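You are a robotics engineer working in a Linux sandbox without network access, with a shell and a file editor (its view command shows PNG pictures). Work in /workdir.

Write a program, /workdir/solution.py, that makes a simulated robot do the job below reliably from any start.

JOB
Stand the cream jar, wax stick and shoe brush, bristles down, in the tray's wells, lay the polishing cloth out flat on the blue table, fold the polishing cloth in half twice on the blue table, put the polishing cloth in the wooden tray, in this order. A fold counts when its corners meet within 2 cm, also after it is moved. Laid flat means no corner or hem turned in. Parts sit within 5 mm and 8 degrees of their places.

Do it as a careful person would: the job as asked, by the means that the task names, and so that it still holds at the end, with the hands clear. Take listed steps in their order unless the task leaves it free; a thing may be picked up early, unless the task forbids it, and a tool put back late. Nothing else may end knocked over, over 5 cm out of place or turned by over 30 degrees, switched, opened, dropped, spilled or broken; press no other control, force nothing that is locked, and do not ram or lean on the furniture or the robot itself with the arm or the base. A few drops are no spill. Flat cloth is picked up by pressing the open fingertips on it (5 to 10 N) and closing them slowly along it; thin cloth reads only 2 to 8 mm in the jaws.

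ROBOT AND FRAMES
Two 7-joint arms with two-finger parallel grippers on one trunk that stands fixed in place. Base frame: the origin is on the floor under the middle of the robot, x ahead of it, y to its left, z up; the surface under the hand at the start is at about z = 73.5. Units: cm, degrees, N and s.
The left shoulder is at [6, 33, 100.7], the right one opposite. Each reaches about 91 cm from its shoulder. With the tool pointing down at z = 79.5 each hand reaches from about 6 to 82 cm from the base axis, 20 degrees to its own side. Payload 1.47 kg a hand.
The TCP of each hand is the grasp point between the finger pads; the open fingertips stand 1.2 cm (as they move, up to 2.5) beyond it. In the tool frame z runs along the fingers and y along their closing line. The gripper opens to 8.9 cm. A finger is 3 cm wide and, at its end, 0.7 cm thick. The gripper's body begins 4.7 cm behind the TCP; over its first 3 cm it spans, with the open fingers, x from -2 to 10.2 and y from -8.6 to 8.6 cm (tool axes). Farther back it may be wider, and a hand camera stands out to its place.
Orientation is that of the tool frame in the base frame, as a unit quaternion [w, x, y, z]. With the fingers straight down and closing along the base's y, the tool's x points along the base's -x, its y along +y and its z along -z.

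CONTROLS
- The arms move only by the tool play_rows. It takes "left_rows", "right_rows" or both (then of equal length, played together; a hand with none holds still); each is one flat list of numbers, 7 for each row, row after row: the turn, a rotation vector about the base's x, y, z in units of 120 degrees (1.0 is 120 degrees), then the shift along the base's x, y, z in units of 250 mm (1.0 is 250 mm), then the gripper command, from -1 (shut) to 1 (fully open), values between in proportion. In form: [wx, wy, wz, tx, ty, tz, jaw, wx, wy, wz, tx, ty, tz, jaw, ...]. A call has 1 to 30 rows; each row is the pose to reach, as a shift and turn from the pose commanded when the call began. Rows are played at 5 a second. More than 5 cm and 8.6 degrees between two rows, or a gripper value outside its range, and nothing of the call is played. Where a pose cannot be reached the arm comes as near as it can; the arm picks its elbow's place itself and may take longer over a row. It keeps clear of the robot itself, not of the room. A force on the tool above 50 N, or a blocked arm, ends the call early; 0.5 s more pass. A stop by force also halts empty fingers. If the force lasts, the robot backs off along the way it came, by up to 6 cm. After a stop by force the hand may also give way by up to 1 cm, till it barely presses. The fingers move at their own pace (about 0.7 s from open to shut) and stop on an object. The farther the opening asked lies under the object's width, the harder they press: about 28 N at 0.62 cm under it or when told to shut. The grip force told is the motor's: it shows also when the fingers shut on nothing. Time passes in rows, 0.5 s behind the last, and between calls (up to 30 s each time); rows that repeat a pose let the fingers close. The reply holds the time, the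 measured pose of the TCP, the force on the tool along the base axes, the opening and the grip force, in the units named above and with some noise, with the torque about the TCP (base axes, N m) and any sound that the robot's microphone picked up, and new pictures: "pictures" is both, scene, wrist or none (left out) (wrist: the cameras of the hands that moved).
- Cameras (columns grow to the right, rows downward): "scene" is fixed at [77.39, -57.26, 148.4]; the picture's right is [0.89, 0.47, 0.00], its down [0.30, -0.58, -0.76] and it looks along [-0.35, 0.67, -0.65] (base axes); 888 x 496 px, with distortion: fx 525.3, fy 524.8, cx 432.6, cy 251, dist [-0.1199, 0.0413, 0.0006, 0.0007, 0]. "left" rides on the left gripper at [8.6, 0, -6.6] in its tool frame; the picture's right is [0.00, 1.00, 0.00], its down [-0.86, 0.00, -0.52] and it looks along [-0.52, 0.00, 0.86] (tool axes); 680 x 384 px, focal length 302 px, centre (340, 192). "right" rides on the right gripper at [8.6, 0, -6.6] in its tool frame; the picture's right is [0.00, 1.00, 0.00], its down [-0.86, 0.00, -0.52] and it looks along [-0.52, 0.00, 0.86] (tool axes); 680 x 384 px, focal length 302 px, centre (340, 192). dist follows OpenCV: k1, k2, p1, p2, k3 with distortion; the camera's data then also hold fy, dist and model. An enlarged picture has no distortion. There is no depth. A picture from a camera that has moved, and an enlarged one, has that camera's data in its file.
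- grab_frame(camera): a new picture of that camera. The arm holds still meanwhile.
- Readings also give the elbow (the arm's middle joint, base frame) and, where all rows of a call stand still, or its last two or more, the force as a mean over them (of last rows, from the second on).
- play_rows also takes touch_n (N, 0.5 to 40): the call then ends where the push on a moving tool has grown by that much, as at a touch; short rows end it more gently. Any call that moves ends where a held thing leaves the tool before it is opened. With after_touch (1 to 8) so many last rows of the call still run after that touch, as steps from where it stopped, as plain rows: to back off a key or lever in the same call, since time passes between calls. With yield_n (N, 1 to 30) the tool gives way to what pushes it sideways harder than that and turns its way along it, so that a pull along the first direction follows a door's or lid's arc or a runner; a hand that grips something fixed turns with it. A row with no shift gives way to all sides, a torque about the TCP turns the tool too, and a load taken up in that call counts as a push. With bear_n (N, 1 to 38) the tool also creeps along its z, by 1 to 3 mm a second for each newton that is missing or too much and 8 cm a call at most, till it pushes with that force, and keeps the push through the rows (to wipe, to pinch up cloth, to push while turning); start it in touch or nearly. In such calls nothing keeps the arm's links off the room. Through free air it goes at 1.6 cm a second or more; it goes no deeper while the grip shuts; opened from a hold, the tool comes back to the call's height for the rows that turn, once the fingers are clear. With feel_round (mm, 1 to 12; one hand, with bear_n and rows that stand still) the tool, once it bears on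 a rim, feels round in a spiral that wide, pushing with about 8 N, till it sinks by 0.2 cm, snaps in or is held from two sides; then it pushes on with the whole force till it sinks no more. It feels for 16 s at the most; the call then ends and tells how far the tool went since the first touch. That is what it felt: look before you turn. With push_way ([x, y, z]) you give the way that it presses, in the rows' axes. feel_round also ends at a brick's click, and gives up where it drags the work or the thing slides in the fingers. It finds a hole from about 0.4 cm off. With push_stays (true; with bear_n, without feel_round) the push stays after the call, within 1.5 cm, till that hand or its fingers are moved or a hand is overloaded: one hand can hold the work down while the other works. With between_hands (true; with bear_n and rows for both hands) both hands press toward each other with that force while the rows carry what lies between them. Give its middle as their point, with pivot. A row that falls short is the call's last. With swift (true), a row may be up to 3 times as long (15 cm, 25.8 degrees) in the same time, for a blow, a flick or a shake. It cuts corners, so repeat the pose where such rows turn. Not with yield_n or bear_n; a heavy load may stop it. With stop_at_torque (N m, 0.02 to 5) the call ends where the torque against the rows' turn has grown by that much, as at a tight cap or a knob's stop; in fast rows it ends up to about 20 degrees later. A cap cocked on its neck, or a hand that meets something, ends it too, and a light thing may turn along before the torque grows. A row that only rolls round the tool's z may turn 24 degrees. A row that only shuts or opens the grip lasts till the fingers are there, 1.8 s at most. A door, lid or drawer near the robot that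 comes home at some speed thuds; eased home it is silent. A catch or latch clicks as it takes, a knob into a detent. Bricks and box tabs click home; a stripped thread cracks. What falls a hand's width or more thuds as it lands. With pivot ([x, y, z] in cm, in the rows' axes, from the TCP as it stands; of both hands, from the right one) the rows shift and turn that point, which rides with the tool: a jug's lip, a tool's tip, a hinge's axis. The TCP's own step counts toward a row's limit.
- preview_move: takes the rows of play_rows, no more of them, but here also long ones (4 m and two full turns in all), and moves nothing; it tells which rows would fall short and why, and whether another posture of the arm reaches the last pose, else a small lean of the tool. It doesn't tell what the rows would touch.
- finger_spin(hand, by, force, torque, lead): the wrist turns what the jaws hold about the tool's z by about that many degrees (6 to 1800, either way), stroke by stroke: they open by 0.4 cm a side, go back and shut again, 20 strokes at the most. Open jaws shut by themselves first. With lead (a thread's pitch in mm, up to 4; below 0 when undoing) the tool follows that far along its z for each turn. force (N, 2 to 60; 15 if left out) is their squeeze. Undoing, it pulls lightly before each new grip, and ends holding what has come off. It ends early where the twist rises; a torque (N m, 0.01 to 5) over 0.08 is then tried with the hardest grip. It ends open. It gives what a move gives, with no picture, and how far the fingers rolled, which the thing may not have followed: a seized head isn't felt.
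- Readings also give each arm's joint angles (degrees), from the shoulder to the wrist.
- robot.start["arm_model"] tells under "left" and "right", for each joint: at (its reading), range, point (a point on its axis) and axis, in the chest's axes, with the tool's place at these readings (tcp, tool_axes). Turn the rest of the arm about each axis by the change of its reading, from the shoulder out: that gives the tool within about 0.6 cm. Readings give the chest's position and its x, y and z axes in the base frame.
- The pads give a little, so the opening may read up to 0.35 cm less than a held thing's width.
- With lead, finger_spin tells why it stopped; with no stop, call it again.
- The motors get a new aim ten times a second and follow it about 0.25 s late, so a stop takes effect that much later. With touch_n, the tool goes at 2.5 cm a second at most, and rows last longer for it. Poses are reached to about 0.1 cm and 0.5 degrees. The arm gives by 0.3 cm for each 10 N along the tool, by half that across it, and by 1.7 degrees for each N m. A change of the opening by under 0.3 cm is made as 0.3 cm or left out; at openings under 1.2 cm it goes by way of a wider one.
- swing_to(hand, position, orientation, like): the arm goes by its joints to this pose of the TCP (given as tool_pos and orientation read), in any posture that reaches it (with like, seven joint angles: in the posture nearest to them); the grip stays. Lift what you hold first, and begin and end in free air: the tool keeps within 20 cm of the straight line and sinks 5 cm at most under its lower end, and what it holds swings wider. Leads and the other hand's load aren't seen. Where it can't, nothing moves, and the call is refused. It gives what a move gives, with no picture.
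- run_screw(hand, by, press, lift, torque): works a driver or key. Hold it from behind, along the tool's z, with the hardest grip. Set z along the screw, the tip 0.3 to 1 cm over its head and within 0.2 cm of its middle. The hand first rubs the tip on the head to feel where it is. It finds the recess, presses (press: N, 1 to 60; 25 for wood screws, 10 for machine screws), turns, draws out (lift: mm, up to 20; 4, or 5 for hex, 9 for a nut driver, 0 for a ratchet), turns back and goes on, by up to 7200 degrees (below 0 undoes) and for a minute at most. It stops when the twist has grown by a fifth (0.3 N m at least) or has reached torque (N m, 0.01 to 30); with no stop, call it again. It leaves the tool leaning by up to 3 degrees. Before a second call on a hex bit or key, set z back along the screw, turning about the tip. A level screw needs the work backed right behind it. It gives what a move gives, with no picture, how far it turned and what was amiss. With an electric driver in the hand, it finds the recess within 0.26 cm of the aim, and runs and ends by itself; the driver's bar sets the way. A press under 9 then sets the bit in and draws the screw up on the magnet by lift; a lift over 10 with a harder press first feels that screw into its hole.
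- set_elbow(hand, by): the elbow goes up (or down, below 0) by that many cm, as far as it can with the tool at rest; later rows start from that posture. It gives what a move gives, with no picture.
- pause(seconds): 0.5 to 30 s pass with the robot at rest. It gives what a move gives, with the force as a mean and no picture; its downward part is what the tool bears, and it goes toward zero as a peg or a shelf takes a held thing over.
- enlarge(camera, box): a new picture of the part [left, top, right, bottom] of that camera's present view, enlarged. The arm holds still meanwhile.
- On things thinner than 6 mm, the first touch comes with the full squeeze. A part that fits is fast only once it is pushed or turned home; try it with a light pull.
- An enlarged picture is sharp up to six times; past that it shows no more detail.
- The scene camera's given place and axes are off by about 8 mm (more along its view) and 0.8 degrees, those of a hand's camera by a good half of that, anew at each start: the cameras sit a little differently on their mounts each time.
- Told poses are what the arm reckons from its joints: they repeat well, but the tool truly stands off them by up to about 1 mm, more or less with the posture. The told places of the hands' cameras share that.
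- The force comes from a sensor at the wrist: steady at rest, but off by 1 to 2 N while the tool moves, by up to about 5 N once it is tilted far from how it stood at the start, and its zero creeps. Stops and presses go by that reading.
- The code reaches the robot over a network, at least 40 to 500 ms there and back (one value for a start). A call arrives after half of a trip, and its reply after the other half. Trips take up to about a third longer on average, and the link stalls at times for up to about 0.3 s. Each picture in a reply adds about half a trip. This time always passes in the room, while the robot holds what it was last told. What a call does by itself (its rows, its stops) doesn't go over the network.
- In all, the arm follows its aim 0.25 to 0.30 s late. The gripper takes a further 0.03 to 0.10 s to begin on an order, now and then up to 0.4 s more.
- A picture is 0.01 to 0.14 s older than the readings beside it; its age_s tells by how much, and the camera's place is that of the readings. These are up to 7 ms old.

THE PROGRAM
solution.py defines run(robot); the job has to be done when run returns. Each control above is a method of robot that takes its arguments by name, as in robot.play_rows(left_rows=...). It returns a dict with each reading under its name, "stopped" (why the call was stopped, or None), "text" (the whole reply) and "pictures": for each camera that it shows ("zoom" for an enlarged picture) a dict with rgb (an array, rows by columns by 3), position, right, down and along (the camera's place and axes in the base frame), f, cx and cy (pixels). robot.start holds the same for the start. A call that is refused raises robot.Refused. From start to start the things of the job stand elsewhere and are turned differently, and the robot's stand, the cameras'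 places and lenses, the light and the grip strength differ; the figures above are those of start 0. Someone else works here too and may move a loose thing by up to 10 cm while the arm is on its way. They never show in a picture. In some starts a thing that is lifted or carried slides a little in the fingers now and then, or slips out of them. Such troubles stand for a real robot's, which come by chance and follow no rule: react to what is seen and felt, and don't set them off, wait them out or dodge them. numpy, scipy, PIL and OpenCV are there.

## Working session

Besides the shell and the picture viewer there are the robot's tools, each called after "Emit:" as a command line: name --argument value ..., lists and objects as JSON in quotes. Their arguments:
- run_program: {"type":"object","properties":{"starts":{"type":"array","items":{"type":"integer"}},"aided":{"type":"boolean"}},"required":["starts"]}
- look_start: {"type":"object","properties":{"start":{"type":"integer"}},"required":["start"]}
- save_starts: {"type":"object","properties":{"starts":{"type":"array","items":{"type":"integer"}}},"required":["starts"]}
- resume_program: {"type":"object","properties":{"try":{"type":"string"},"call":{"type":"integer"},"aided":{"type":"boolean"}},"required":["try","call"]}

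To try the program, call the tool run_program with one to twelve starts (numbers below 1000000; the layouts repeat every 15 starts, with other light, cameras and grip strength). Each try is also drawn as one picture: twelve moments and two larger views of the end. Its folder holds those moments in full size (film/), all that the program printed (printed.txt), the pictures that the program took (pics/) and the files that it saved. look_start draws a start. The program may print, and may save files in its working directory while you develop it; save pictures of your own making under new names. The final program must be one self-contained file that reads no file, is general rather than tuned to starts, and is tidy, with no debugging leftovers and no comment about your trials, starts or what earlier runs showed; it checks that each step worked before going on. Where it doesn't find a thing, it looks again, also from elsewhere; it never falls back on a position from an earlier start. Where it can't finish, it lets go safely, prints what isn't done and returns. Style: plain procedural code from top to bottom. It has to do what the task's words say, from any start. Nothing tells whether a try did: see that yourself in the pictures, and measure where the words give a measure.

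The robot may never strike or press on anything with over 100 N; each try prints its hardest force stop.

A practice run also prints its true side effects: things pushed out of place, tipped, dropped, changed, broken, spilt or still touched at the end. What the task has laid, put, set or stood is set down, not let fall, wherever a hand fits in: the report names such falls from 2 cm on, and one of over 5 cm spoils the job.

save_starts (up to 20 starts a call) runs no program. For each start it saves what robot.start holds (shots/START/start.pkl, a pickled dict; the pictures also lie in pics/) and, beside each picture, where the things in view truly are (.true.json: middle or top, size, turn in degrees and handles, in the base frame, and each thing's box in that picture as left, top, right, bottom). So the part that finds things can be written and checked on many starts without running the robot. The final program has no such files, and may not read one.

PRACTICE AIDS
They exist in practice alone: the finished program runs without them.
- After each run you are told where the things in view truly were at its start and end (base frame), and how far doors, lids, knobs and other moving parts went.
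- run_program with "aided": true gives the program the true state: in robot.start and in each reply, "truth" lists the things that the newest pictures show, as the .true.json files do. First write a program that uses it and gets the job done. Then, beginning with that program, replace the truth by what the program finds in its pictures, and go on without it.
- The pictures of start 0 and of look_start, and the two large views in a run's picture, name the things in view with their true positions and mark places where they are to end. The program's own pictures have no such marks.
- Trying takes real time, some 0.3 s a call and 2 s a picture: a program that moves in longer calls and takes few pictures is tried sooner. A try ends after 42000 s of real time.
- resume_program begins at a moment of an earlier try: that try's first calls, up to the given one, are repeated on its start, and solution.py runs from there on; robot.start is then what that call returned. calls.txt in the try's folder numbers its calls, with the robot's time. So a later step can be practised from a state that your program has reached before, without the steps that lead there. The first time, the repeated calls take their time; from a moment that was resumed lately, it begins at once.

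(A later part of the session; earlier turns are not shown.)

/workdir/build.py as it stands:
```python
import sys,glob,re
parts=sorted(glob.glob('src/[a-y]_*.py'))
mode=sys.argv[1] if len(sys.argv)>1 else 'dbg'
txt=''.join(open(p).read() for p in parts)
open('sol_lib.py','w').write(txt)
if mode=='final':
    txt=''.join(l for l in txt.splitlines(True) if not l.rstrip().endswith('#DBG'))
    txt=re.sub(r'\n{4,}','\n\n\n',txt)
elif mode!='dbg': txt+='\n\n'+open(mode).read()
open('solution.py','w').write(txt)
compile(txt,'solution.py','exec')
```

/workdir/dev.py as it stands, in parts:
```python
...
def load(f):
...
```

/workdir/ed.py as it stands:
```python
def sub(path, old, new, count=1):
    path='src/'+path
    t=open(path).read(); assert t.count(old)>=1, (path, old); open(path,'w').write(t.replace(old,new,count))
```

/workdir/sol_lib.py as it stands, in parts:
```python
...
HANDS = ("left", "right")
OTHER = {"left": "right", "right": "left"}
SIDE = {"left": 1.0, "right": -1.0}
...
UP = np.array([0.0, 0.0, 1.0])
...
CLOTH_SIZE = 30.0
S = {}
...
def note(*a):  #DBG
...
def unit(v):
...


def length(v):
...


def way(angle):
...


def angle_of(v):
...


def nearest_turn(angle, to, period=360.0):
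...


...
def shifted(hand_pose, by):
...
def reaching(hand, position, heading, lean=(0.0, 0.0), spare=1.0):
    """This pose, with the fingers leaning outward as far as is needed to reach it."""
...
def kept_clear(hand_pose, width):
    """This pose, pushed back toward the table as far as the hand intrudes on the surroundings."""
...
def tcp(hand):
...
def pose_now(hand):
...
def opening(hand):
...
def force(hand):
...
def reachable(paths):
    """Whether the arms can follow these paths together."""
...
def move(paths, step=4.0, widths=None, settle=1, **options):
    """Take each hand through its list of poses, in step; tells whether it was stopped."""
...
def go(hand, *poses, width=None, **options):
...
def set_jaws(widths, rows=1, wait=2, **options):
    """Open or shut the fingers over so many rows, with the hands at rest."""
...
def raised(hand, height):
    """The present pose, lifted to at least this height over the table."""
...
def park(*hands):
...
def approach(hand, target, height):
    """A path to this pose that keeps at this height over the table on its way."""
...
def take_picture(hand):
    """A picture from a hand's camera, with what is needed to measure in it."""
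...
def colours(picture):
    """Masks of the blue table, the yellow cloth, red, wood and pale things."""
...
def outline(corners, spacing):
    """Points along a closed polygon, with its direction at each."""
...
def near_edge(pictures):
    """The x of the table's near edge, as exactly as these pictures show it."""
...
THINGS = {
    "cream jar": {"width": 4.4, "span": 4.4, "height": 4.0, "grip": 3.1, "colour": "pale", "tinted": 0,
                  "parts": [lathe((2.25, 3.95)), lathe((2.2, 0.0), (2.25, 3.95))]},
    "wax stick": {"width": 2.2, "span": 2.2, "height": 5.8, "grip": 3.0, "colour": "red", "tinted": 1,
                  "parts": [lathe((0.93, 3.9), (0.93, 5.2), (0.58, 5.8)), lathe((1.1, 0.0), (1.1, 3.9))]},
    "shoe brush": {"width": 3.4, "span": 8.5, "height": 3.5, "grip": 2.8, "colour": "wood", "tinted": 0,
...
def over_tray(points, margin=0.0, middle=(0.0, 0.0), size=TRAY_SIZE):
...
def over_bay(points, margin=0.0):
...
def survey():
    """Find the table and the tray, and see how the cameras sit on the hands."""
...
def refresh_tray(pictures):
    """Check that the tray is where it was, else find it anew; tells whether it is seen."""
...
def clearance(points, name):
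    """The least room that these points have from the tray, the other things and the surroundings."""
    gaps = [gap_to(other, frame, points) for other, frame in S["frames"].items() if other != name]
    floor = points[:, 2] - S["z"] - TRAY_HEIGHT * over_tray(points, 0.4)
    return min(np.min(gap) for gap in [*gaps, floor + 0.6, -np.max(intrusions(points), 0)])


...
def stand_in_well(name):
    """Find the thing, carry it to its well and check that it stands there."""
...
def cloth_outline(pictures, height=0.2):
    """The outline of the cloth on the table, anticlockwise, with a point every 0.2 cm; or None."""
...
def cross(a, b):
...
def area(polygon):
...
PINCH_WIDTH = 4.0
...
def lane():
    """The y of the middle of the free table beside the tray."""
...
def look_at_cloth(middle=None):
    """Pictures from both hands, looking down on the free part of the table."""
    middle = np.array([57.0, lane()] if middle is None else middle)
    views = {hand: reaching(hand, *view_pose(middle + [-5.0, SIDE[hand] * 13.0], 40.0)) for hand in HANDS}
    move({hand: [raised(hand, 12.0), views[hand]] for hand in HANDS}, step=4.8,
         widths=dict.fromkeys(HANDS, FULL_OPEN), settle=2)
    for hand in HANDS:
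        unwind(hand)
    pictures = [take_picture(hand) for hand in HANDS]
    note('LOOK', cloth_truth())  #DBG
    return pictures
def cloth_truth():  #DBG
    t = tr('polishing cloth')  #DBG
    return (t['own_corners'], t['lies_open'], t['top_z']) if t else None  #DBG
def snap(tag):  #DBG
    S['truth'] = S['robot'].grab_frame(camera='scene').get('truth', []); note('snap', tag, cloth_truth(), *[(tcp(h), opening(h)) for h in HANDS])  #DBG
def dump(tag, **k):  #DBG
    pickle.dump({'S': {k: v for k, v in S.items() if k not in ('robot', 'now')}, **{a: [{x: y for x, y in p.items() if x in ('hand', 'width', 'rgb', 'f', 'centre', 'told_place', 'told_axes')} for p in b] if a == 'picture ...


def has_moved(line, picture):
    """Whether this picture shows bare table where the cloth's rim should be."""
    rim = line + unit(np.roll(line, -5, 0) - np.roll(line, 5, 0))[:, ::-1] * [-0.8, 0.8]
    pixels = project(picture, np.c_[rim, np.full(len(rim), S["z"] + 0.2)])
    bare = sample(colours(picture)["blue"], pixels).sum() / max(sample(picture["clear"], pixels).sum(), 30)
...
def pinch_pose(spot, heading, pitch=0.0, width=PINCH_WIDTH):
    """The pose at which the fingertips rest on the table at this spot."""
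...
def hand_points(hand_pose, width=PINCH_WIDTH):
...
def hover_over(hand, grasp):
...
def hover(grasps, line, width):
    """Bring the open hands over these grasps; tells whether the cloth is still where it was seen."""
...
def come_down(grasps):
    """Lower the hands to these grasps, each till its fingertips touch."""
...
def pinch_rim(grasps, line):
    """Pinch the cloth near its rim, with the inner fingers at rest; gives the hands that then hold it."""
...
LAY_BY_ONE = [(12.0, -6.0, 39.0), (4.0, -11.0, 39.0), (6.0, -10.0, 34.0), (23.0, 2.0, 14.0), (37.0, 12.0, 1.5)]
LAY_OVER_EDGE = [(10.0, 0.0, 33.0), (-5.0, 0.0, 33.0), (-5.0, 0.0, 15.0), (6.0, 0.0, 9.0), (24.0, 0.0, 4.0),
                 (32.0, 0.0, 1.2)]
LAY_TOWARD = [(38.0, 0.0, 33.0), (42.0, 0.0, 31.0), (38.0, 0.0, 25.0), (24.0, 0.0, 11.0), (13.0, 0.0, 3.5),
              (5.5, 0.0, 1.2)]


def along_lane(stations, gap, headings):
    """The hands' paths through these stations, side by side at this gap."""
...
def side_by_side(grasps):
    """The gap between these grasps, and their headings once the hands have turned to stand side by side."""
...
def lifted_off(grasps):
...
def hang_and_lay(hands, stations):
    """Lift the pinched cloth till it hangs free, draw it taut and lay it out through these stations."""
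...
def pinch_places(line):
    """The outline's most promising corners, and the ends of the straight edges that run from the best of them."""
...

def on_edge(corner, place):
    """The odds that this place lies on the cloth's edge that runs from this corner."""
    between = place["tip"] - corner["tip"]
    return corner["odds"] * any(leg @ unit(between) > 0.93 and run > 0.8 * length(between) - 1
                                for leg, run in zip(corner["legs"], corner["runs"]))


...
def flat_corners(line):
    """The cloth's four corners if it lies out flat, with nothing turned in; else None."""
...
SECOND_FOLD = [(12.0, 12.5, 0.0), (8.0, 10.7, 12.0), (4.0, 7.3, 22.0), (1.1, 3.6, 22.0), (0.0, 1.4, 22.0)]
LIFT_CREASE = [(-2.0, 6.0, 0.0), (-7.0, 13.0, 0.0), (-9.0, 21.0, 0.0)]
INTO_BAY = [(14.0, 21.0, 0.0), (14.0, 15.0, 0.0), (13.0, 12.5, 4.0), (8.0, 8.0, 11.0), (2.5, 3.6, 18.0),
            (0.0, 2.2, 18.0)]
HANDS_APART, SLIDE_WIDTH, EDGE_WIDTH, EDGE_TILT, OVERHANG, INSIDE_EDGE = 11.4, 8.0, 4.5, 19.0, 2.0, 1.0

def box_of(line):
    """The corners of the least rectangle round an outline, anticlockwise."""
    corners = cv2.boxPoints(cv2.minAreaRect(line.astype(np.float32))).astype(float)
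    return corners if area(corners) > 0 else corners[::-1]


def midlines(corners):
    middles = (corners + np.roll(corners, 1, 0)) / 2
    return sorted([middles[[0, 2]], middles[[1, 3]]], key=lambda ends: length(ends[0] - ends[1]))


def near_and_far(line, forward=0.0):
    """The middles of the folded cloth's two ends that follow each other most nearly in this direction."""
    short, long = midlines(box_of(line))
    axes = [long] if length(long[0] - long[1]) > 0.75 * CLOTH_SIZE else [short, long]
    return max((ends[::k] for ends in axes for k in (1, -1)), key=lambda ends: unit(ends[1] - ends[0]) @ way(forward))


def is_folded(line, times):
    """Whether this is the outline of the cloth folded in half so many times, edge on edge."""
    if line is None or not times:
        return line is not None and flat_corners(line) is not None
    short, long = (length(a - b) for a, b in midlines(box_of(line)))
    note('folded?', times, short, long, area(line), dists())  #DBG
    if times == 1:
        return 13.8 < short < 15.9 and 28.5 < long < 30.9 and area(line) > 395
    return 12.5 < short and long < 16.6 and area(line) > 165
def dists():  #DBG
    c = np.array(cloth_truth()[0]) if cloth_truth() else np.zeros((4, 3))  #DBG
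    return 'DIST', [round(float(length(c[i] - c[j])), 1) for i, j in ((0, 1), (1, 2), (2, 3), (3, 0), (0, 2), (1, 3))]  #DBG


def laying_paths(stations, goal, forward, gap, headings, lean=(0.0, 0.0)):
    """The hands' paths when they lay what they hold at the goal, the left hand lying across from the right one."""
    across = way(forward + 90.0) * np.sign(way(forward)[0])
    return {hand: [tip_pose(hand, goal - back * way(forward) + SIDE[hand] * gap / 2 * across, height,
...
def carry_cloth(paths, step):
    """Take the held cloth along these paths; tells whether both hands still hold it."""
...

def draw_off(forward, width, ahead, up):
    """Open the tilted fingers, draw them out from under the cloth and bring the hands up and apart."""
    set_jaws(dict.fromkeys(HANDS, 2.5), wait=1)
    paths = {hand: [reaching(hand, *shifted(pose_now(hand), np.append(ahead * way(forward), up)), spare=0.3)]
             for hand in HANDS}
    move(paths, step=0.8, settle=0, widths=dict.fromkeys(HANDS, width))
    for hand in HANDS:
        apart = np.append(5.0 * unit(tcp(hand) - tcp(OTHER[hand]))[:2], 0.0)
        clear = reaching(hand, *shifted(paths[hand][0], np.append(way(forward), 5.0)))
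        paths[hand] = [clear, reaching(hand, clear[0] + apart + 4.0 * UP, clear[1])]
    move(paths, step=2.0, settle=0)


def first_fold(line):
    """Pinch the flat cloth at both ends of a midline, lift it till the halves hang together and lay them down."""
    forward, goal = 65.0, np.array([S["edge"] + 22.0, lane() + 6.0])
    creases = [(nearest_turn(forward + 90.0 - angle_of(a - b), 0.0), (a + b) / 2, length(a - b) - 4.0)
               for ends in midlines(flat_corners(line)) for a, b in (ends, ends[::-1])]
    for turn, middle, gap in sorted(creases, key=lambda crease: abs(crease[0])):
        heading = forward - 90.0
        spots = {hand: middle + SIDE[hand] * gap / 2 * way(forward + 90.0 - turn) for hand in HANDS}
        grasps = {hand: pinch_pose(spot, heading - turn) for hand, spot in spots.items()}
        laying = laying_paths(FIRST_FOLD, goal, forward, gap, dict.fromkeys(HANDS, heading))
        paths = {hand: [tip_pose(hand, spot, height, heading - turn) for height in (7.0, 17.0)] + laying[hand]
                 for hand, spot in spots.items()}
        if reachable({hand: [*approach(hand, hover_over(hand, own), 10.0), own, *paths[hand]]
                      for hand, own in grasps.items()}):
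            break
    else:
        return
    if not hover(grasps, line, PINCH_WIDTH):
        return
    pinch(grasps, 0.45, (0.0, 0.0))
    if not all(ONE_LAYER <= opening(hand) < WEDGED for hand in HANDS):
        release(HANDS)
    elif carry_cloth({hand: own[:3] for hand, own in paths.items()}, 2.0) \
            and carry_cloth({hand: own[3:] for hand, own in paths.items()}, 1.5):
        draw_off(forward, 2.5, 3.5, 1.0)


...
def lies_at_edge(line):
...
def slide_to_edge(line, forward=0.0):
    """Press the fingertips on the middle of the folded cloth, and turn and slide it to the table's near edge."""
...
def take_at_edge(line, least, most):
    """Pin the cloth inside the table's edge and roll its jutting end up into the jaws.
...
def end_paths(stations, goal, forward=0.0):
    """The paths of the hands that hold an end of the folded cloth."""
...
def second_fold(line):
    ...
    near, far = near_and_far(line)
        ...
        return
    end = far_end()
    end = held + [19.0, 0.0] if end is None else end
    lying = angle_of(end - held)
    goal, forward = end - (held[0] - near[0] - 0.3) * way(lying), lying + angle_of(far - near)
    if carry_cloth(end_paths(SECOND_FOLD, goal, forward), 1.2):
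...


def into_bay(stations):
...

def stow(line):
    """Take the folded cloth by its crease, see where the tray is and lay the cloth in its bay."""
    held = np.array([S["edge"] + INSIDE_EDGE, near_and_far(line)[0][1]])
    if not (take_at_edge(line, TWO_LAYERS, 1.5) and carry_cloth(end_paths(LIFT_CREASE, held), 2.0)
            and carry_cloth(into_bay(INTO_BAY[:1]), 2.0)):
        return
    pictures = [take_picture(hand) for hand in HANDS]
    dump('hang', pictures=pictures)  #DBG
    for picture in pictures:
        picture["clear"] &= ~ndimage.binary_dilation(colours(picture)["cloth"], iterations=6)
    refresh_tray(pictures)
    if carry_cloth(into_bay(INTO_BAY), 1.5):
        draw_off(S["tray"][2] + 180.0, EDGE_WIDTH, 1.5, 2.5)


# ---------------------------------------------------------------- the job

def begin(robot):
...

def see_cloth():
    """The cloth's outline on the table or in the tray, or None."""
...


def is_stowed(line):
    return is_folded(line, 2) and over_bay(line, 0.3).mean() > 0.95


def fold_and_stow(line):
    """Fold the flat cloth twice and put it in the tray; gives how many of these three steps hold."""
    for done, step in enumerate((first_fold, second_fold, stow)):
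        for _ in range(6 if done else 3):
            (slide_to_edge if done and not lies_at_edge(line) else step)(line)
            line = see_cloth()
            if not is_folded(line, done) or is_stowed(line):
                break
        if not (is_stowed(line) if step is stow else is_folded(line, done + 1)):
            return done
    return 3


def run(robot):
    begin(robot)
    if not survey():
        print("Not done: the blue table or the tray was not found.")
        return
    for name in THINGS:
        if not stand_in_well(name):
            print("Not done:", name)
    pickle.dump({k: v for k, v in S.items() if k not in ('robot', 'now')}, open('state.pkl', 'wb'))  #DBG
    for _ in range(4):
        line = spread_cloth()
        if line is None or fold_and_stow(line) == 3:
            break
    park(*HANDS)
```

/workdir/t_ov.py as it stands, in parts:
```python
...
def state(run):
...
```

```bash
cd /workdir && grep -h '!!' runs/*/log.txt runs/*/printed.txt 2>/dev/null | sed 's/^\[[^]]*\] *//; s/[-0-9.]\+/N/g' | cut -c1-110 | sort | uniq -c | sort -rn | head -24; grep -l "see_hold" runs/*/log.txt runs/*/printed.txt | wc -l; grep -h "see_hold" runs/*/log.txt runs/*/printed.txt | wc -l
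```

```text
    111 !! right hand out of reach, approached as far as the arm can: row N (row N: the arm is stretched; short by N c
     84 !! left hand out of reach, approached as far as the arm can: row N (row N: the arm would meet the other arm; s
     35 !! stops so far: N, the hardest at N N
     24 !! right hand out of reach, approached as far as the arm can: row N (row N: joint N, N at its end (N is at the
     19 !! left hand out of reach, approached as far as the arm can: row N (row N: the arm is stretched; short by N cm
     15 !! stopped in row N (left hand): the held thing left the tool; the commanded pose is now the measured one
      8 !! right hand out of reach, approached as far as the arm can: row N (row N: joint N at its end (N is at the sh
      5 !! stopped in row N (right hand): the held thing left the tool; the commanded pose is now the measured one
      4 !! left hand out of reach, approached as far as the arm can: row N (row N: joint N, N at its end (N is at the 
      3 !! right hand out of reach, approached as far as the arm can: row N (row N: the arm would meet the robot's bod
      2 !! stopped in row N (right hand): the arm was blocked (arm near the robot's body); the commanded pose is now t
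      2 !! stopped in row N (left hand): the force on the tool passed its limit at N N (the readings are from after th
      2 !! stopped in row N (left hand): the arm was blocked (arm near the other arm); the commanded pose is now the m
      2 !! right hand out of reach, approached as far as the arm can: row N (row N: the arm would meet the other arm; 
      1 !! stopped in row N (left hand): the arm was blocked (hand on the other arm); the commanded pose is now the me
      1 !! stopped in row N (left hand): the arm was blocked (arm near the robot's body); the commanded pose is now th
      1 !! left hand out of reach, approached as far as the arm can: row N (row N: joint N at its end (N is at the sho
33
96
```

```bash
cd /workdir && grep -H "see_hold" runs/*/log.txt runs/*/printed.txt | sed 's/runs.//; s/.log.txt//; s/.printed.txt//; s/:\[[^]]*\]//; s/  */ /g; s/\[ /[/g' | awk '{print}' | cut -c1-170 | awk -F'TRUE' '{n=split($2,a,/[][ ]+/); if (a[2]^2+a[3]^2+a[4]^2>0.09 || a[5]>3) print}' | head -30
```

```text
008_start18 see_hold same [-0. 0.03 0. ] 0.63 free [0. -0.08 -0.19] -0.42 0.92 TRUE [-0.09 0.31 -0.06] 1
008_start21 see_hold same [-0. 0.07 0.01] 0.48 free [-0. 0.18 0.18] -3.24 0.97 TRUE [-0.06 0.26 0.17] 3
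008_start8 see_hold same [-0. -0.1 -0. ] 0.5 free [0. 0.07 0.42] -0.25 0.6 TRUE [0.26 -0.03 -0. ] 16
008_start9 see_hold same [0. 0.01 -0. ] 0.75 free [0. -0.02 -0.06] 3.83 0.64 TRUE [-0.08 -0.14 0.06] 4
```

```bash
cd /workdir && cat > t_g.py <<'EOF'
from t_d import *
import sol_lib; sol_lib.note=lambda *a:None
def square_of(line,n=(12,27,35,50)):
    tips = []
    for corner in box_of(line):
        ahead = np.roll(line, -np.argmin(length(line - corner)), 0)
        (a, u), (b, v) = [(side[n[0]:n[1]].mean(0), unit(side[n[2]:n[3]].mean(0) - side[n[0]:n[1]].mean(0))) for side in (ahead, ahead[::-1])]
        tips.append(a + u * cross(b - a, v) / cross(u, v))
    return np.array(tips)
def nearest(line):
    t=square_of(line); return line[cdist(t,line).argmin(1)]
E={}
for f in sorted(glob.glob('runs/0[1-9]*/d*.pkl')):
    d=pickle.load(open(f,'rb')); line=d.get('line')
    if line is None or area(line)<835: continue
    S.update(d['S']); T=np.array(d['truth'][0])[:,:2]
    if flat_corners(line) is None: continue
    for k,t in (('old',flat_corners(line)),('sq',square_of(line)),('sq2',square_of(line,(8,20,25,40))),('near',nearest(line)),('box',box_of(line))):
        TT=T[cdist(t,T).argmin(1)]
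        e=[((t[i]+t[i-1]-TT[i]-TT[i-1])/2)@unit(t[i]-t[i-1]) for i in range(4)]
        E.setdefault(k,[]).append(e)
for k,e in E.items(): print(k,np.sqrt(np.mean(np.square(e))).round(3),np.abs(e).max().round(2))
print(np.array(E['old']).round(2))
EOF
python3 t_g.py | grep -v square
```

```text
old 0.18 0.55
sq 0.259 0.64
sq2 0.215 0.54
near 0.192 0.47
box 0.277 0.74
[[ 0.01 -0.07  0.12  0.01]
 [-0.14 -0.1  -0.07  0.16]
 [-0.02 -0.35 -0.19  0.55]
 [-0.02 -0.24 -0.23  0.4 ]
 [-0.14 -0.    0.08  0.05]
 [-0.05  0.   -0.21  0.05]
 [-0.08  0.05  0.08 -0.13]
 [-0.15  0.13  0.17 -0.21]]
```

```bash
cd /workdir && cp -r src old/src052 && python3 - <<'EOF'
from ed import sub
import re
t=open('src/e_spread.py').read()
head=t[:t.index('def on_edge(corner, place):')]
tail='''def runs_to(corner, place):
    """Whether the outline runs straight from this corner to this place."""
    between = place["tip"] - corner["tip"]
    return any(leg @ unit(between) > 0.93 and run > 0.8 * length(between) - 1
               for leg, run in zip(corner["legs"], corner["runs"]))


def pinch_choices(line, crosswise):
    """Ways to pinch and lay the cloth, by how much they promise to open it.

    A pair of places that lies along the lane, so that the cloth gets turned, is worth so much more.
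    """
    places = pinch_places(line)
    choices = [(place["worth"] - cost - 7, {hand: own}, LAY_BY_ONE) for place, hand in product(places, HANDS)
               for cost, own in sorted(place["options"][hand], key=lambda option: option[0])[:1]]
    for a, b in product(places, places):
        between = a["tip"] - b["tip"]
        span, turn = length(between), nearest_turn(90.0 - angle_of(between), 0.0)
        if span < 13 or abs(turn) > 110 or max(a["trust"], b["trust"]) < 1:
            continue
        side = 27.3 < span < 31.5 and max(a["angle"], b["angle"]) < 135 and (runs_to(a, b) or runs_to(b, a))
        beyond = cross(line.mean(0) - b["tip"], between) > 0
        stations = LAY_TOWARD if beyond and (side or area(line) > HALF_OPEN) else LAY_OVER_EDGE
        worth = (a["worth"] + b["worth"] + 6 * (a["odds"] * runs_to(a, b) + b["odds"] * runs_to(b, a)) * min(1.0, span / 27)
                 + 7 * side + (0.5 + 3 * side) * (not beyond) - max(0.0, span - 31) - abs(turn) / 90
                 + crosswise * abs(between[0]) / span)
        options = [sorted(((cost + (0.3 + 4 * side) * abs(way(own[1] + turn)[1]) + max(0.0, abs(own[1] + turn) - 100) / 5, own)
                           for cost, own in place["options"][hand]), key=lambda option: option[0])[:8]
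                   for hand, place in zip(HANDS, (a, b))]
        pairs = sorted(((worth - left_cost - right_cost, {"left": left, "right": right}, stations)
                        for (left_cost, left), (right_cost, right) in product(*options)), key=lambda pair: -pair[0])
        apart = (pair for pair in pairs if cdist(*map(hand_points, pair[1].values())).min() > 2.5)
        choices += islice(apart, 2)
    note('choices', *[(round(float(c[0]), 1), [(o[0][:2].round(), round(o[1])) for o in c[1].values()], c[2][0][0]) for c in sorted(choices, key=lambda choice: -choice[0])[:1]])  #DBG
    return [choice[1:] for choice in sorted(choices, key=lambda choice: -choice[0])]


def can_lay(grasps, stations):
    """Whether the arms can reach these grasps and lay the cloth from them, with the idle one out of the way."""
    lifted, laying = lifted_off(grasps), along_lane(stations, *side_by_side(grasps))
    paths = {hand: [*approach(hand, hover_over(hand, own), 10.0), own, lifted[hand], *laying[hand]]
             for hand, own in grasps.items()}
    park(*[hand for hand in HANDS if hand not in grasps])
    return reachable({hand: [kept_clear(own, PINCH_WIDTH) for own in poses] for hand, poses in paths.items()})


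def lay_anew(line, crosswise):
    """Pinch the cloth where it promises most and lay it out; tells whether it was turned meanwhile."""
    choice = next((own for own in pinch_choices(line, crosswise)[:15] if can_lay(*own)), None)
    if choice is None:
        return False
    grasps, stations = choice
    dump('spread', pictures=S['pictures'], line=line, grasps=grasps, truth=cloth_truth())  #DBG
    if not hover(grasps, line, PINCH_WIDTH):
        return False
    holding = pinch_rim(grasps, line)
    note('LAY', stations[0], holding)  #DBG
    if len(holding) == 1:
        park(OTHER[holding[0]])
    if holding:
        hang_and_lay(holding, stations if len(holding) == 2 else LAY_BY_ONE)
    S["doubtful"] = [tcp(hand)[:2] for hand in holding or grasps]
    return len(holding) < 2 or abs(unit(grasps["left"][0] - grasps["right"][0])[0]) > 0.7


def wipe_corner(line, corner):
    """Hold the cloth down with one hand and stroke this corner outward with the other."""
    out = unit(corner - line.mean(0))
    for hand, turn in product(sorted(HANDS, key=lambda own: -SIDE[own] * out[1]), (0.0, 180.0)):
        heading = nearest_turn(angle_of(out), SIDE[hand] * 60.0, 180.0) - SIDE[hand] * turn
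        presses = {hand: reaching(hand, *pinch_pose(corner - 2.0 * out, heading, width=0.0)),
                   OTHER[hand]: reaching(OTHER[hand], *pinch_pose(corner - 22.0 * out, -SIDE[hand] * 60.0, width=0.0))}
        stroke = shifted(presses[hand], np.append(6.0 * out, 0.0))
        if clearance(hand_points(stroke), None) > 0.3 and reachable(
                {own: [*approach(own, hover_over(own, press), 10.0), press, stroke if own == hand else press]
                 for own, press in presses.items()}):
            break
    else:
        return
    if hover(presses, line, 0.0):
        come_down(presses)
        set_jaws({OTHER[hand]: 0.0}, wait=8, bear_n=18.0, push_stays=True)
        start = shifted(pose_now(hand), -0.45 * UP)
        go(hand, start, shifted(start, np.append(6.0 * out, 0.0)), step=0.3)
        note('wiped', force(hand), force(OTHER[hand]))  #DBG
        move({own: [raised(own, 8.0)] for own in HANDS}, step=2.0, settle=0)
        S["doubtful"] = [corner]


def spread_cloth():
    """Hang and lay the cloth till it lies flat; gives its outline, or None."""
    S["doubtful"], unturned, nearly = [], 0, 0
    line = see_cloth((66.0, lane()))
    for _ in range(30):
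        if line is not None and is_flat(line, 0.15 * max(0, nearly - 2)):
            dump('flat', pictures=S['pictures'], line=line, truth=cloth_truth())  #DBG
            return line
        if line is not None:
            nearly += is_flat(line, 1.0)
            stuck = stuck_corner(line) if nearly % 2 and nearly < 6 else None
            if stuck is not None:
                dump('wipe', pictures=S['pictures'], line=line, truth=cloth_truth())  #DBG
                wipe_corner(line, stuck)
                nearly += 1
            else:
                turned = lay_anew(line, 3.0 * unturned)
                unturned = 0 if turned or area(line) < HALF_OPEN else unturned + 1
        line = see_cloth()
    return None
'''
open('src/e_spread.py','w').write(head+tail)
sub('e_spread.py','''LAY_TOWARD = [(38.0, 0.0, 33.0), (42.0, 0.0, 31.0), (38.0, 0.0, 25.0), (24.0, 0.0, 11.0), (13.0, 0.0, 3.5),
              (5.5, 0.0, 1.2)]
''','''LAY_TOWARD = [(38.0, 0.0, 33.0), (42.0, 0.0, 31.0), (42.0, 0.0, 27.5), (27.0, 0.0, 18.5), (11.0, 0.0, 3.3),
              (5.5, 0.0, 1.2)]
HALF_OPEN = 470.0
''')
sub('e_spread.py','''    pictures = [take_picture(hand) for hand in HANDS]
    note('LOOK', cloth_truth())  #DBG
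    return pictures
''','''    pictures = [take_picture(hand) for hand in HANDS]
    note('LOOK', cloth_truth()); S['pictures'] = pictures  #DBG
    return pictures


def see_cloth(middle=None):
    """The cloth's outline on the table or in the tray, or None."""
    pictures = look_at_cloth(middle)
    S["edge"] = near_edge(pictures)
    line = cloth_outline(pictures)
    if line is None or over_tray(line, 2.0).any():
        pictures = look_at_cloth(S["tray"][:2] + [5.0, -3.0]) if line is None or over_bay(line.mean(0), 4.0) else pictures
        refresh_tray(pictures)
        line = cloth_outline(pictures, 1.0 if line is None or over_bay(line.mean(0)) else 0.2)
    return line
''')
sub('e_spread.py',"if k not in ('robot', 'now')}","if k not in ('robot', 'now', 'pictures')}")
t=open('src/d_cloth.py').read()
t+='''

def box_of(line):
    """The corners of the least rectangle round an outline, anticlockwise."""
    corners = cv2.boxPoints(cv2.minAreaRect(line.astype(np.float32))).astype(float)
    return corners if area(corners) > 0 else corners[::-1]


def square_of(line):
    """The four points where the sides of a squarish outline would meet."""
    tips = []
    for corner in box_of(line):
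        ahead = np.roll(line, -np.argmin(length(line - corner)), 0)
        (a, u), (b, v) = [(side[12:27].mean(0), unit(side[35:50].mean(0) - side[12:27].mean(0)))
                          for side in (ahead, ahead[::-1])]
        tips.append(a + u * cross(b - a, v) / max(cross(u, v), 0.2))
    return np.array(tips)


def is_flat(line, slack):
    """Whether this is the outline of the whole cloth with nothing turned in, give or take the slack."""
    if area(line) < (CLOTH_SIZE - 1.1 - slack / 2) ** 2:
        return False
    tips = square_of(line)
    sides, apart = length(tips - np.roll(tips, 1, 0)), cdist(outline(tips, 0.2)[0], line)
    note('flat?', slack, area(line), sides, apart.min(0).max(), apart.min(1).max(), cdist(tips, line).min(1))  #DBG
    return sides.min() > CLOTH_SIZE - 1.8 - slack and max(apart.min(0).max(), apart.min(1).max()) < 0.85 + slack


def stuck_corner(line):
    """The place where the cloth, otherwise flat, has the very tip of a corner tucked in; or None."""
    gaps = cdist(square_of(line), line) if is_flat(line, 1.0) else np.zeros((1, 1))
    worst = gaps[gaps.min(1).argmax()]
    return line[worst.argmin()] if worst.min() > 0.8 else None
'''
open('src/d_cloth.py','w').write(t)
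sub('f_fold.py','''def box_of(line):
    """The corners of the least rectangle round an outline, anticlockwise."""
    corners = cv2.boxPoints(cv2.minAreaRect(line.astype(np.float32))).astype(float)
    return corners if area(corners) > 0 else corners[::-1]


''','')
sub('f_fold.py','return line is not None and flat_corners(line) is not None','return line is not None and is_flat(line, 0.6)')
sub('f_fold.py','''    creases = [(nearest''','''    corners = line[cdist(square_of(line), line).argmin(1)]
    creases = [(nearest''')
sub('f_fold.py','midlines(flat_corners(line))','midlines(corners)')
sub('f_fold.py','LIFT_CREASE = ','LIFT_SQUARE = ')
t=open('src/f_fold.py').read()
t=t[:t.index('def stow(line):')]+'''def stow(line):
    """Take the folded cloth by its open end, see where the tray is and lay the cloth in its bay."""
    held = np.array([S["edge"] + INSIDE_EDGE, near_and_far(line)[0][1]])
    if not (take_at_edge(line, 0.3, 0.75) and carry_cloth(end_paths(LIFT_SQUARE, held), 2.0)
            and carry_cloth(into_bay(INTO_BAY[:1]), 2.0)):
        return
    pictures = [take_picture(hand) for hand in HANDS]
    dump('hang', pictures=pictures)  #DBG
    for picture in pictures:
        picture["clear"] &= ~ndimage.binary_dilation(colours(picture)["cloth"], iterations=6)
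    refresh_tray(pictures)
    if carry_cloth(into_bay(INTO_BAY), 1.5):
        set_jaws(dict.fromkeys(HANDS, 2.5), wait=1)
        move(into_bay([(-0.5, 1.9, 0.0)]), step=0.6, widths=dict.fromkeys(HANDS, EDGE_WIDTH))
        move(into_bay([(-0.5, 8.0, 0.0)]), step=1.0, settle=0)
'''
open('src/f_fold.py','w').write(t)
sub('f_fold.py','lying = angle_of(end - held)\n    goal, forward = end - (held[0] - near[0] - 0.3)','lying = angle_of(end - held)\n    goal, forward = end - (held[0] - near[0] - 0.6)')
t=open('src/y_main.py').read()
t=t[:t.index('def see_cloth():')]+'''def is_stowed(line):
    return is_folded(line, 2) and over_bay(line, 0.3).mean() > 0.95


def fold_and_stow(line):
    """Fold the flat cloth twice and put it in the tray; gives how many of these three steps hold."""
    for done, step in enumerate((first_fold, second_fold, stow)):
        forward = 180.0 if step is stow else 0.0
        for _ in range(7 if done else 3):
            if done and (forward or not lies_at_edge(line)):
                forward = 0.0 if slide_to_edge(line, forward) else forward
            else:
                step(line)
            line = see_cloth()
            dump('see', pictures=S['pictures'], line=line, truth=cloth_truth())  #DBG
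            if not is_folded(line, done) or is_stowed(line):
                break
        if not (is_stowed(line) if step is stow else is_folded(line, done + 1)):
            return done
    return 3


def run(robot):
    begin(robot)
    if not survey():
        print("Not done: the blue table or the tray was not found.")
        return
    for name in THINGS:
        if not stand_in_well(name):
            print("Not done:", name)
    pickle.dump({k: v for k, v in S.items() if k not in ('robot', 'now', 'pictures')}, open('state.pkl', 'wb'))  #DBG
    for _ in range(2):
        line = spread_cloth()
        done = -1 if line is None else fold_and_stow(line)
        print('done', done, S['now']['t'])  #DBG
        if done in (-1, 3):
            break
    park(*HANDS)
'''
open('src/y_main.py','w').write(t)
sub('c_items.py','''TRAY_HEIGHT * over_tray(points, 0.4)''','''TRAY_HEIGHT * (over_tray(points, 0.4) & ~over_bay(points, -0.5))''')
sub('f_fold.py','''def draw_off(forward, width, ahead, up):''','''def draw_off(forward):''')
sub('f_fold.py','np.append(ahead * way(forward), up)','np.append(3.5 * way(forward), 1.0)')
sub('f_fold.py','move(paths, step=0.8, settle=0, widths=dict.fromkeys(HANDS, width))','move(paths, step=0.8, settle=0)')
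sub('f_fold.py','draw_off(forward, 2.5, 3.5, 1.0)','draw_off(forward)')
EOF
python3 build.py && python3 -m pyflakes solution.py 2>/dev/null | head; cat > t_g.py <<'EOF'
from t_d import *
import sol_lib; sol_lib.note=lambda *a:None
import time
for f in sorted(glob.glob('runs/0[12]*/d*.pkl')):
    d=pickle.load(open(f,'rb')); line=d.get('line')
    if line is None or area(line)<800: continue
    print(f[5:-4],[int(is_flat(line,s)) for s in (0,.3,.6,1.0)],stuck_corner(line))
for f in sorted(glob.glob('runs/020_start[28]/d*.pkl')):
    d=pickle.load(open(f,'rb')); line=d.get('line'); S.update(d['S'])
    if area(line)<450: continue
    t=time.time();c=pinch_choices(line,0)[0]; print(f[5:-4],[(o[0][:2].round(), round(o[1])) for o in c[0].values()],c[1][0],S['doubtful'],round(time.time()-t,1))
EOF
python3 t_g.py
```

```text
010_start8/d020_b [0, 0, 0, 0] None
011_start8/d003_a [0, 0, 0, 0] None
012_start8/d003_a [0, 0, 0, 0] None
016_start0/d177_spread [0, 0, 0, 0] None
016_start0/d194_spread [0, 0, 0, 0] None
016_start1/d208_spread [0, 1, 1, 1] [ 42.19 -18.2 ]
016_start5/d182_spread [0, 0, 0, 1] None
016_start5/d199_spread [0, 0, 0, 1] None
016_start7/d128_spread [1, 1, 1, 1] None
016_start7/d145_spread [1, 1, 1, 1] None
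018_start5/d133_spread [0, 0, 0, 0] None
018_start8/d193_spread [0, 0, 0, 0] None
018_start8/d212_spread [0, 0, 0, 0] None
018_start8/d230_spread [0, 0, 0, 0] None
019_start5/d003_x [1, 1, 1, 1] None
019_start5/d101_x [0, 0, 0, 0] None
019_start5/d139_x [1, 1, 1, 1] None
019_start5/d157_x [1, 1, 1, 1] None
020_start0/d170_spread [0, 0, 1, 1] [38.85  3.28]
020_start0/d226_spread [0, 1, 1, 1] [65.98  3.22]
020_start0/d282_spread [1, 1, 1, 1] [66.51  2.55]
020_start13/d217_flat [1, 1, 1, 1] None
020_start3/d193_spread [0, 1, 1, 1] [66.81 -6.61]
020_start3/d249_spread [0, 0, 0, 1] None
020_start3/d305_spread [1, 1, 1, 1] None
020_start4/d121_flat [1, 1, 1, 1] None
020_start5/d171_flat [1, 1, 1, 1] None
021_start0/d013_x [0, 0, 1, 1] [68.3   6.01]
020_start2/d223_spread [(array([63., -4.]), -31), (array([48., -9.]), -61)] (10.0, 0.0, 33.0) [array([68.22, -0.09]), array([ 66.3 , -19.68])] 0.4
020_start2/d242_spread [(array([47.,  1.]), 4), (array([ 50., -21.]), 6)] (38.0, 0.0, 33.0) [array([65.53, -2.26]), array([ 68.11, -20.36])] 0.2
020_start2/d260_spread [(array([63., -0.]), -4), (array([ 63., -23.]), -6)] (10.0, 0.0, 33.0) [] 0.3
020_start2/d279_spread [(array([45.,  2.]), -7), (array([ 45., -21.]), -3)] (38.0, 0.0, 33.0) [] 0.2
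020_start2/d298_spread [(array([46., -1.]), 81), (array([68., -2.]), 93)] (10.0, 0.0, 33.0) [array([69.44, -1.87]), array([ 67.66, -23.  ])] 0.2
020_start8/d192_spread [(array([50., -1.]), -22), (array([ 44., -15.]), -12)] (38.0, 0.0, 33.0) [array([66.89, -1.32]), array([ 67.36, -17.64])] 0.3
020_start8/d211_spread [(array([48., -3.]), 4), (array([ 49., -19.]), 5)] (38.0, 0.0, 33.0) [array([66.18, -2.92]), array([ 66.49, -19.41])] 0.1
020_start8/d230_spread [(array([48., -1.]), -6), (array([ 46., -16.]), -8)] (38.0, 0.0, 33.0) [array([66.23, -2.03]), array([ 66.16, -19.64])] 0.1
020_start8/d249_spread [(array([47., -2.]), 0), (array([ 48., -18.]), 6)] (38.0, 0.0, 33.0) [array([66.04, -2.78]), array([ 66.25, -18.95])] 0.2
020_start8/d268_spread [(array([48., -5.]), 7), (array([ 48., -20.]), 5)] (38.0, 0.0, 33.0) [array([66.39, -2.3 ]), array([ 66.2 , -19.41])] 0.1
020_start8/d287_spread [(array([47., -2.]), -5), (array([ 47., -17.]), 1)] (38.0, 0.0, 33.0) [array([65.78, -1.82]), array([ 66.4 , -19.72])] 0.2
020_start8/d306_spread [(array([47., -3.]), -8), (array([ 46., -18.]), 0)] (38.0, 0.0, 33.0) [array([66.39, -2.41]), array([ 66.15, -19.39])] 0.1
```

```bash
cd /workdir && python3 - <<'EOF'
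from ed import sub
t=open('src/e_spread.py').read()
t=t[:t.index('def spread_cloth():')]+'''def spread_cloth():
    """Hang and lay the cloth till it lies flat; gives its outline, or None."""
    S["doubtful"], unturned, nearly, wipes = [], 0, 0, 0
    for attempt in range(30):
        line = see_cloth(None if attempt else (66.0, lane()))
        if line is None:
            continue
        stuck = stuck_corner(line) if wipes < 3 else None
        if stuck is not None:
            dump('wipe', pictures=S['pictures'], line=line, truth=cloth_truth())  #DBG
            wipe_corner(line, stuck)
            wipes += 1
        elif is_flat(line, 0.15 * max(0, nearly + wipes - 2)):
            dump('flat', pictures=S['pictures'], line=line, truth=cloth_truth())  #DBG
            return line
        else:
            nearly += is_flat(line, 1.0)
            turned = lay_anew(line, 3.0 * unturned)
            unturned = 0 if turned or area(line) < HALF_OPEN else unturned + 1
    return None
'''
open('src/e_spread.py','w').write(t)
sub('d_cloth.py','worst.min() > 0.8 else','worst.min() > 0.75 else')
EOF
python3 build.py; cat > x1.py <<'EOF'
def run(robot):
    begin(robot)
    S.update(pickle.load(open('/workdir/runs/020_start0/state.pkl', 'rb')))
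    S['now'] = robot.pause(seconds=0.5); S['calls'] = 0; S['pinched'] = {}; S['doubtful'] = []
    S['width'] = {h: (opening(h) if opening(h) > 1 else 0.0) for h in HANDS}
    line = spread_cloth()
    print(fold_and_stow(line))
    park(*HANDS)
EOF
python3 build.py x1.py
```

```text
(no output)
```

Emit:
resume_program --try "020_start0" --call 237 --aided true

```text
start 0: the program ran to its end; ended at 813 s after 156 calls; force stops 0; side effects: none; picture: runs/053_start0/film.png
truly, at the start (base frame, cm): shoe brush middle [71.0, 24.0, 75.2], turned -90.0 degrees; cream jar middle [75.2, 15.1, 75.5], turned -47.0 degrees; wax stick middle [76.1, 22.1, 76.4], turned -179.0 degrees; polishing cloth middle [77.2, -7.7, 75.4], its own corners [[71.5, 2.2, 73.6], [76.1, -6.4, 73.6], [88.1, -13.0, 70.6], [70.2, -8.4, 73.8]], 25% lying open; blue table top [59.0, 0.5, 73.5], turned 0.0 degrees; wooden tray top [48.5, 20.0, 74.1], turned -90.0 degrees; guide plate middle [29.0, 59.5, 75.3], turned -90.0 degrees; top plate middle [37.2, 59.5, 75.8], turned -90.0 degrees; rib rest middle [29.0, 59.5, 74.1], turned -90.0 degrees; die base middle [46.5, 59.5, 78.6], turned -90.0 degrees; medium punch middle [33.2, 44.0, 76.5], turned -90.0 degrees; medium punch middle [37.6, 44.0, 76.5], turned -90.0 degrees; large punch middle [42.0, 44.0, 76.5], turned -90.0 degrees; small punch middle [35.4, 40.0, 76.5], turned -90.0 degrees; medium punch middle [46.4, 44.0, 76.5], turned -90.0 degrees; small punch middle [39.8, 40.0, 76.5], turned -90.0 degrees
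truly, at the end (base frame, cm): shoe brush middle [61.9, 24.8, 75.8], turned -91.0 degrees; cream jar middle [61.7, 16.7, 76.1], turned -136.0 degrees; wax stick middle [61.7, 12.0, 77.0], turned 92.0 degrees; polishing cloth middle [48.7, 19.4, 74.7], its own corners [[42.5, 26.6, 74.8], [48.2, 19.1, 74.2], [42.1, 27.2, 74.2], [42.4, 27.3, 74.7]], 25% lying open; blue table top [59.0, 0.5, 73.5], turned 0.0 degrees; wooden tray top [48.5, 19.9, 74.1], turned -90.0 degrees; small punch middle [35.4, 40.0, 76.5], turned -90.0 degrees; small punch middle [39.8, 40.0, 76.5], turned -90.0 degrees; medium punch middle [37.6, 44.0, 76.5], turned -90.0 degrees; medium punch middle [33.2, 44.0, 76.5], turned -90.0 degrees; small punch middle [44.2, 40.0, 76.5], turned -90.0 degrees; large punch middle [42.0, 44.0, 76.5], turned -90.0 degrees; medium punch middle [46.4, 44.0, 76.5], turned -90.0 degrees; medium punch middle [48.6, 40.0, 76.5], turned -90.0 degrees; punch rack middle [42.0, 42.0, 74.6], turned -90.0 degrees; small punch middle [50.8, 44.0, 76.5], turned -90.0 degrees
truly, parts that move: eighth strap end turns from 0 (shut) to 125 (open) degrees: 125 at the start, 125 to 125 on the way, 125 at the end; seventh strap end turns from 0 (shut) to 125 (open) degrees: 125 at the start, 125 to 125 on the way, 125 at the end; sixth strap end turns from 0 (shut) to 125 (open) degrees: 125 at the start, 125 to 125 on the way, 125 at the end; window handle turns from 0 (shut) to 90 (open) degrees: 0 at the start, 0 to 0 on the way, 0 at the end; ninth strap end turns from 0 (shut) to 125 (open) degrees: 125 at the start, 125 to 125 on the way, 125 at the end; first strap end turns from 0 (shut) to 125 (open) degrees: 125 at the start, 125 to 125 on the way, 125 at the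 end; second strap end turns from 0 (shut) to 125 (open) degrees: 125 at the start, 125 to 125 on the way, 125 at the end; third strap end turns from 0 (shut) to 125 (open) degrees: 125 at the start, 125 to 125 on the way, 125 at the end
3
```

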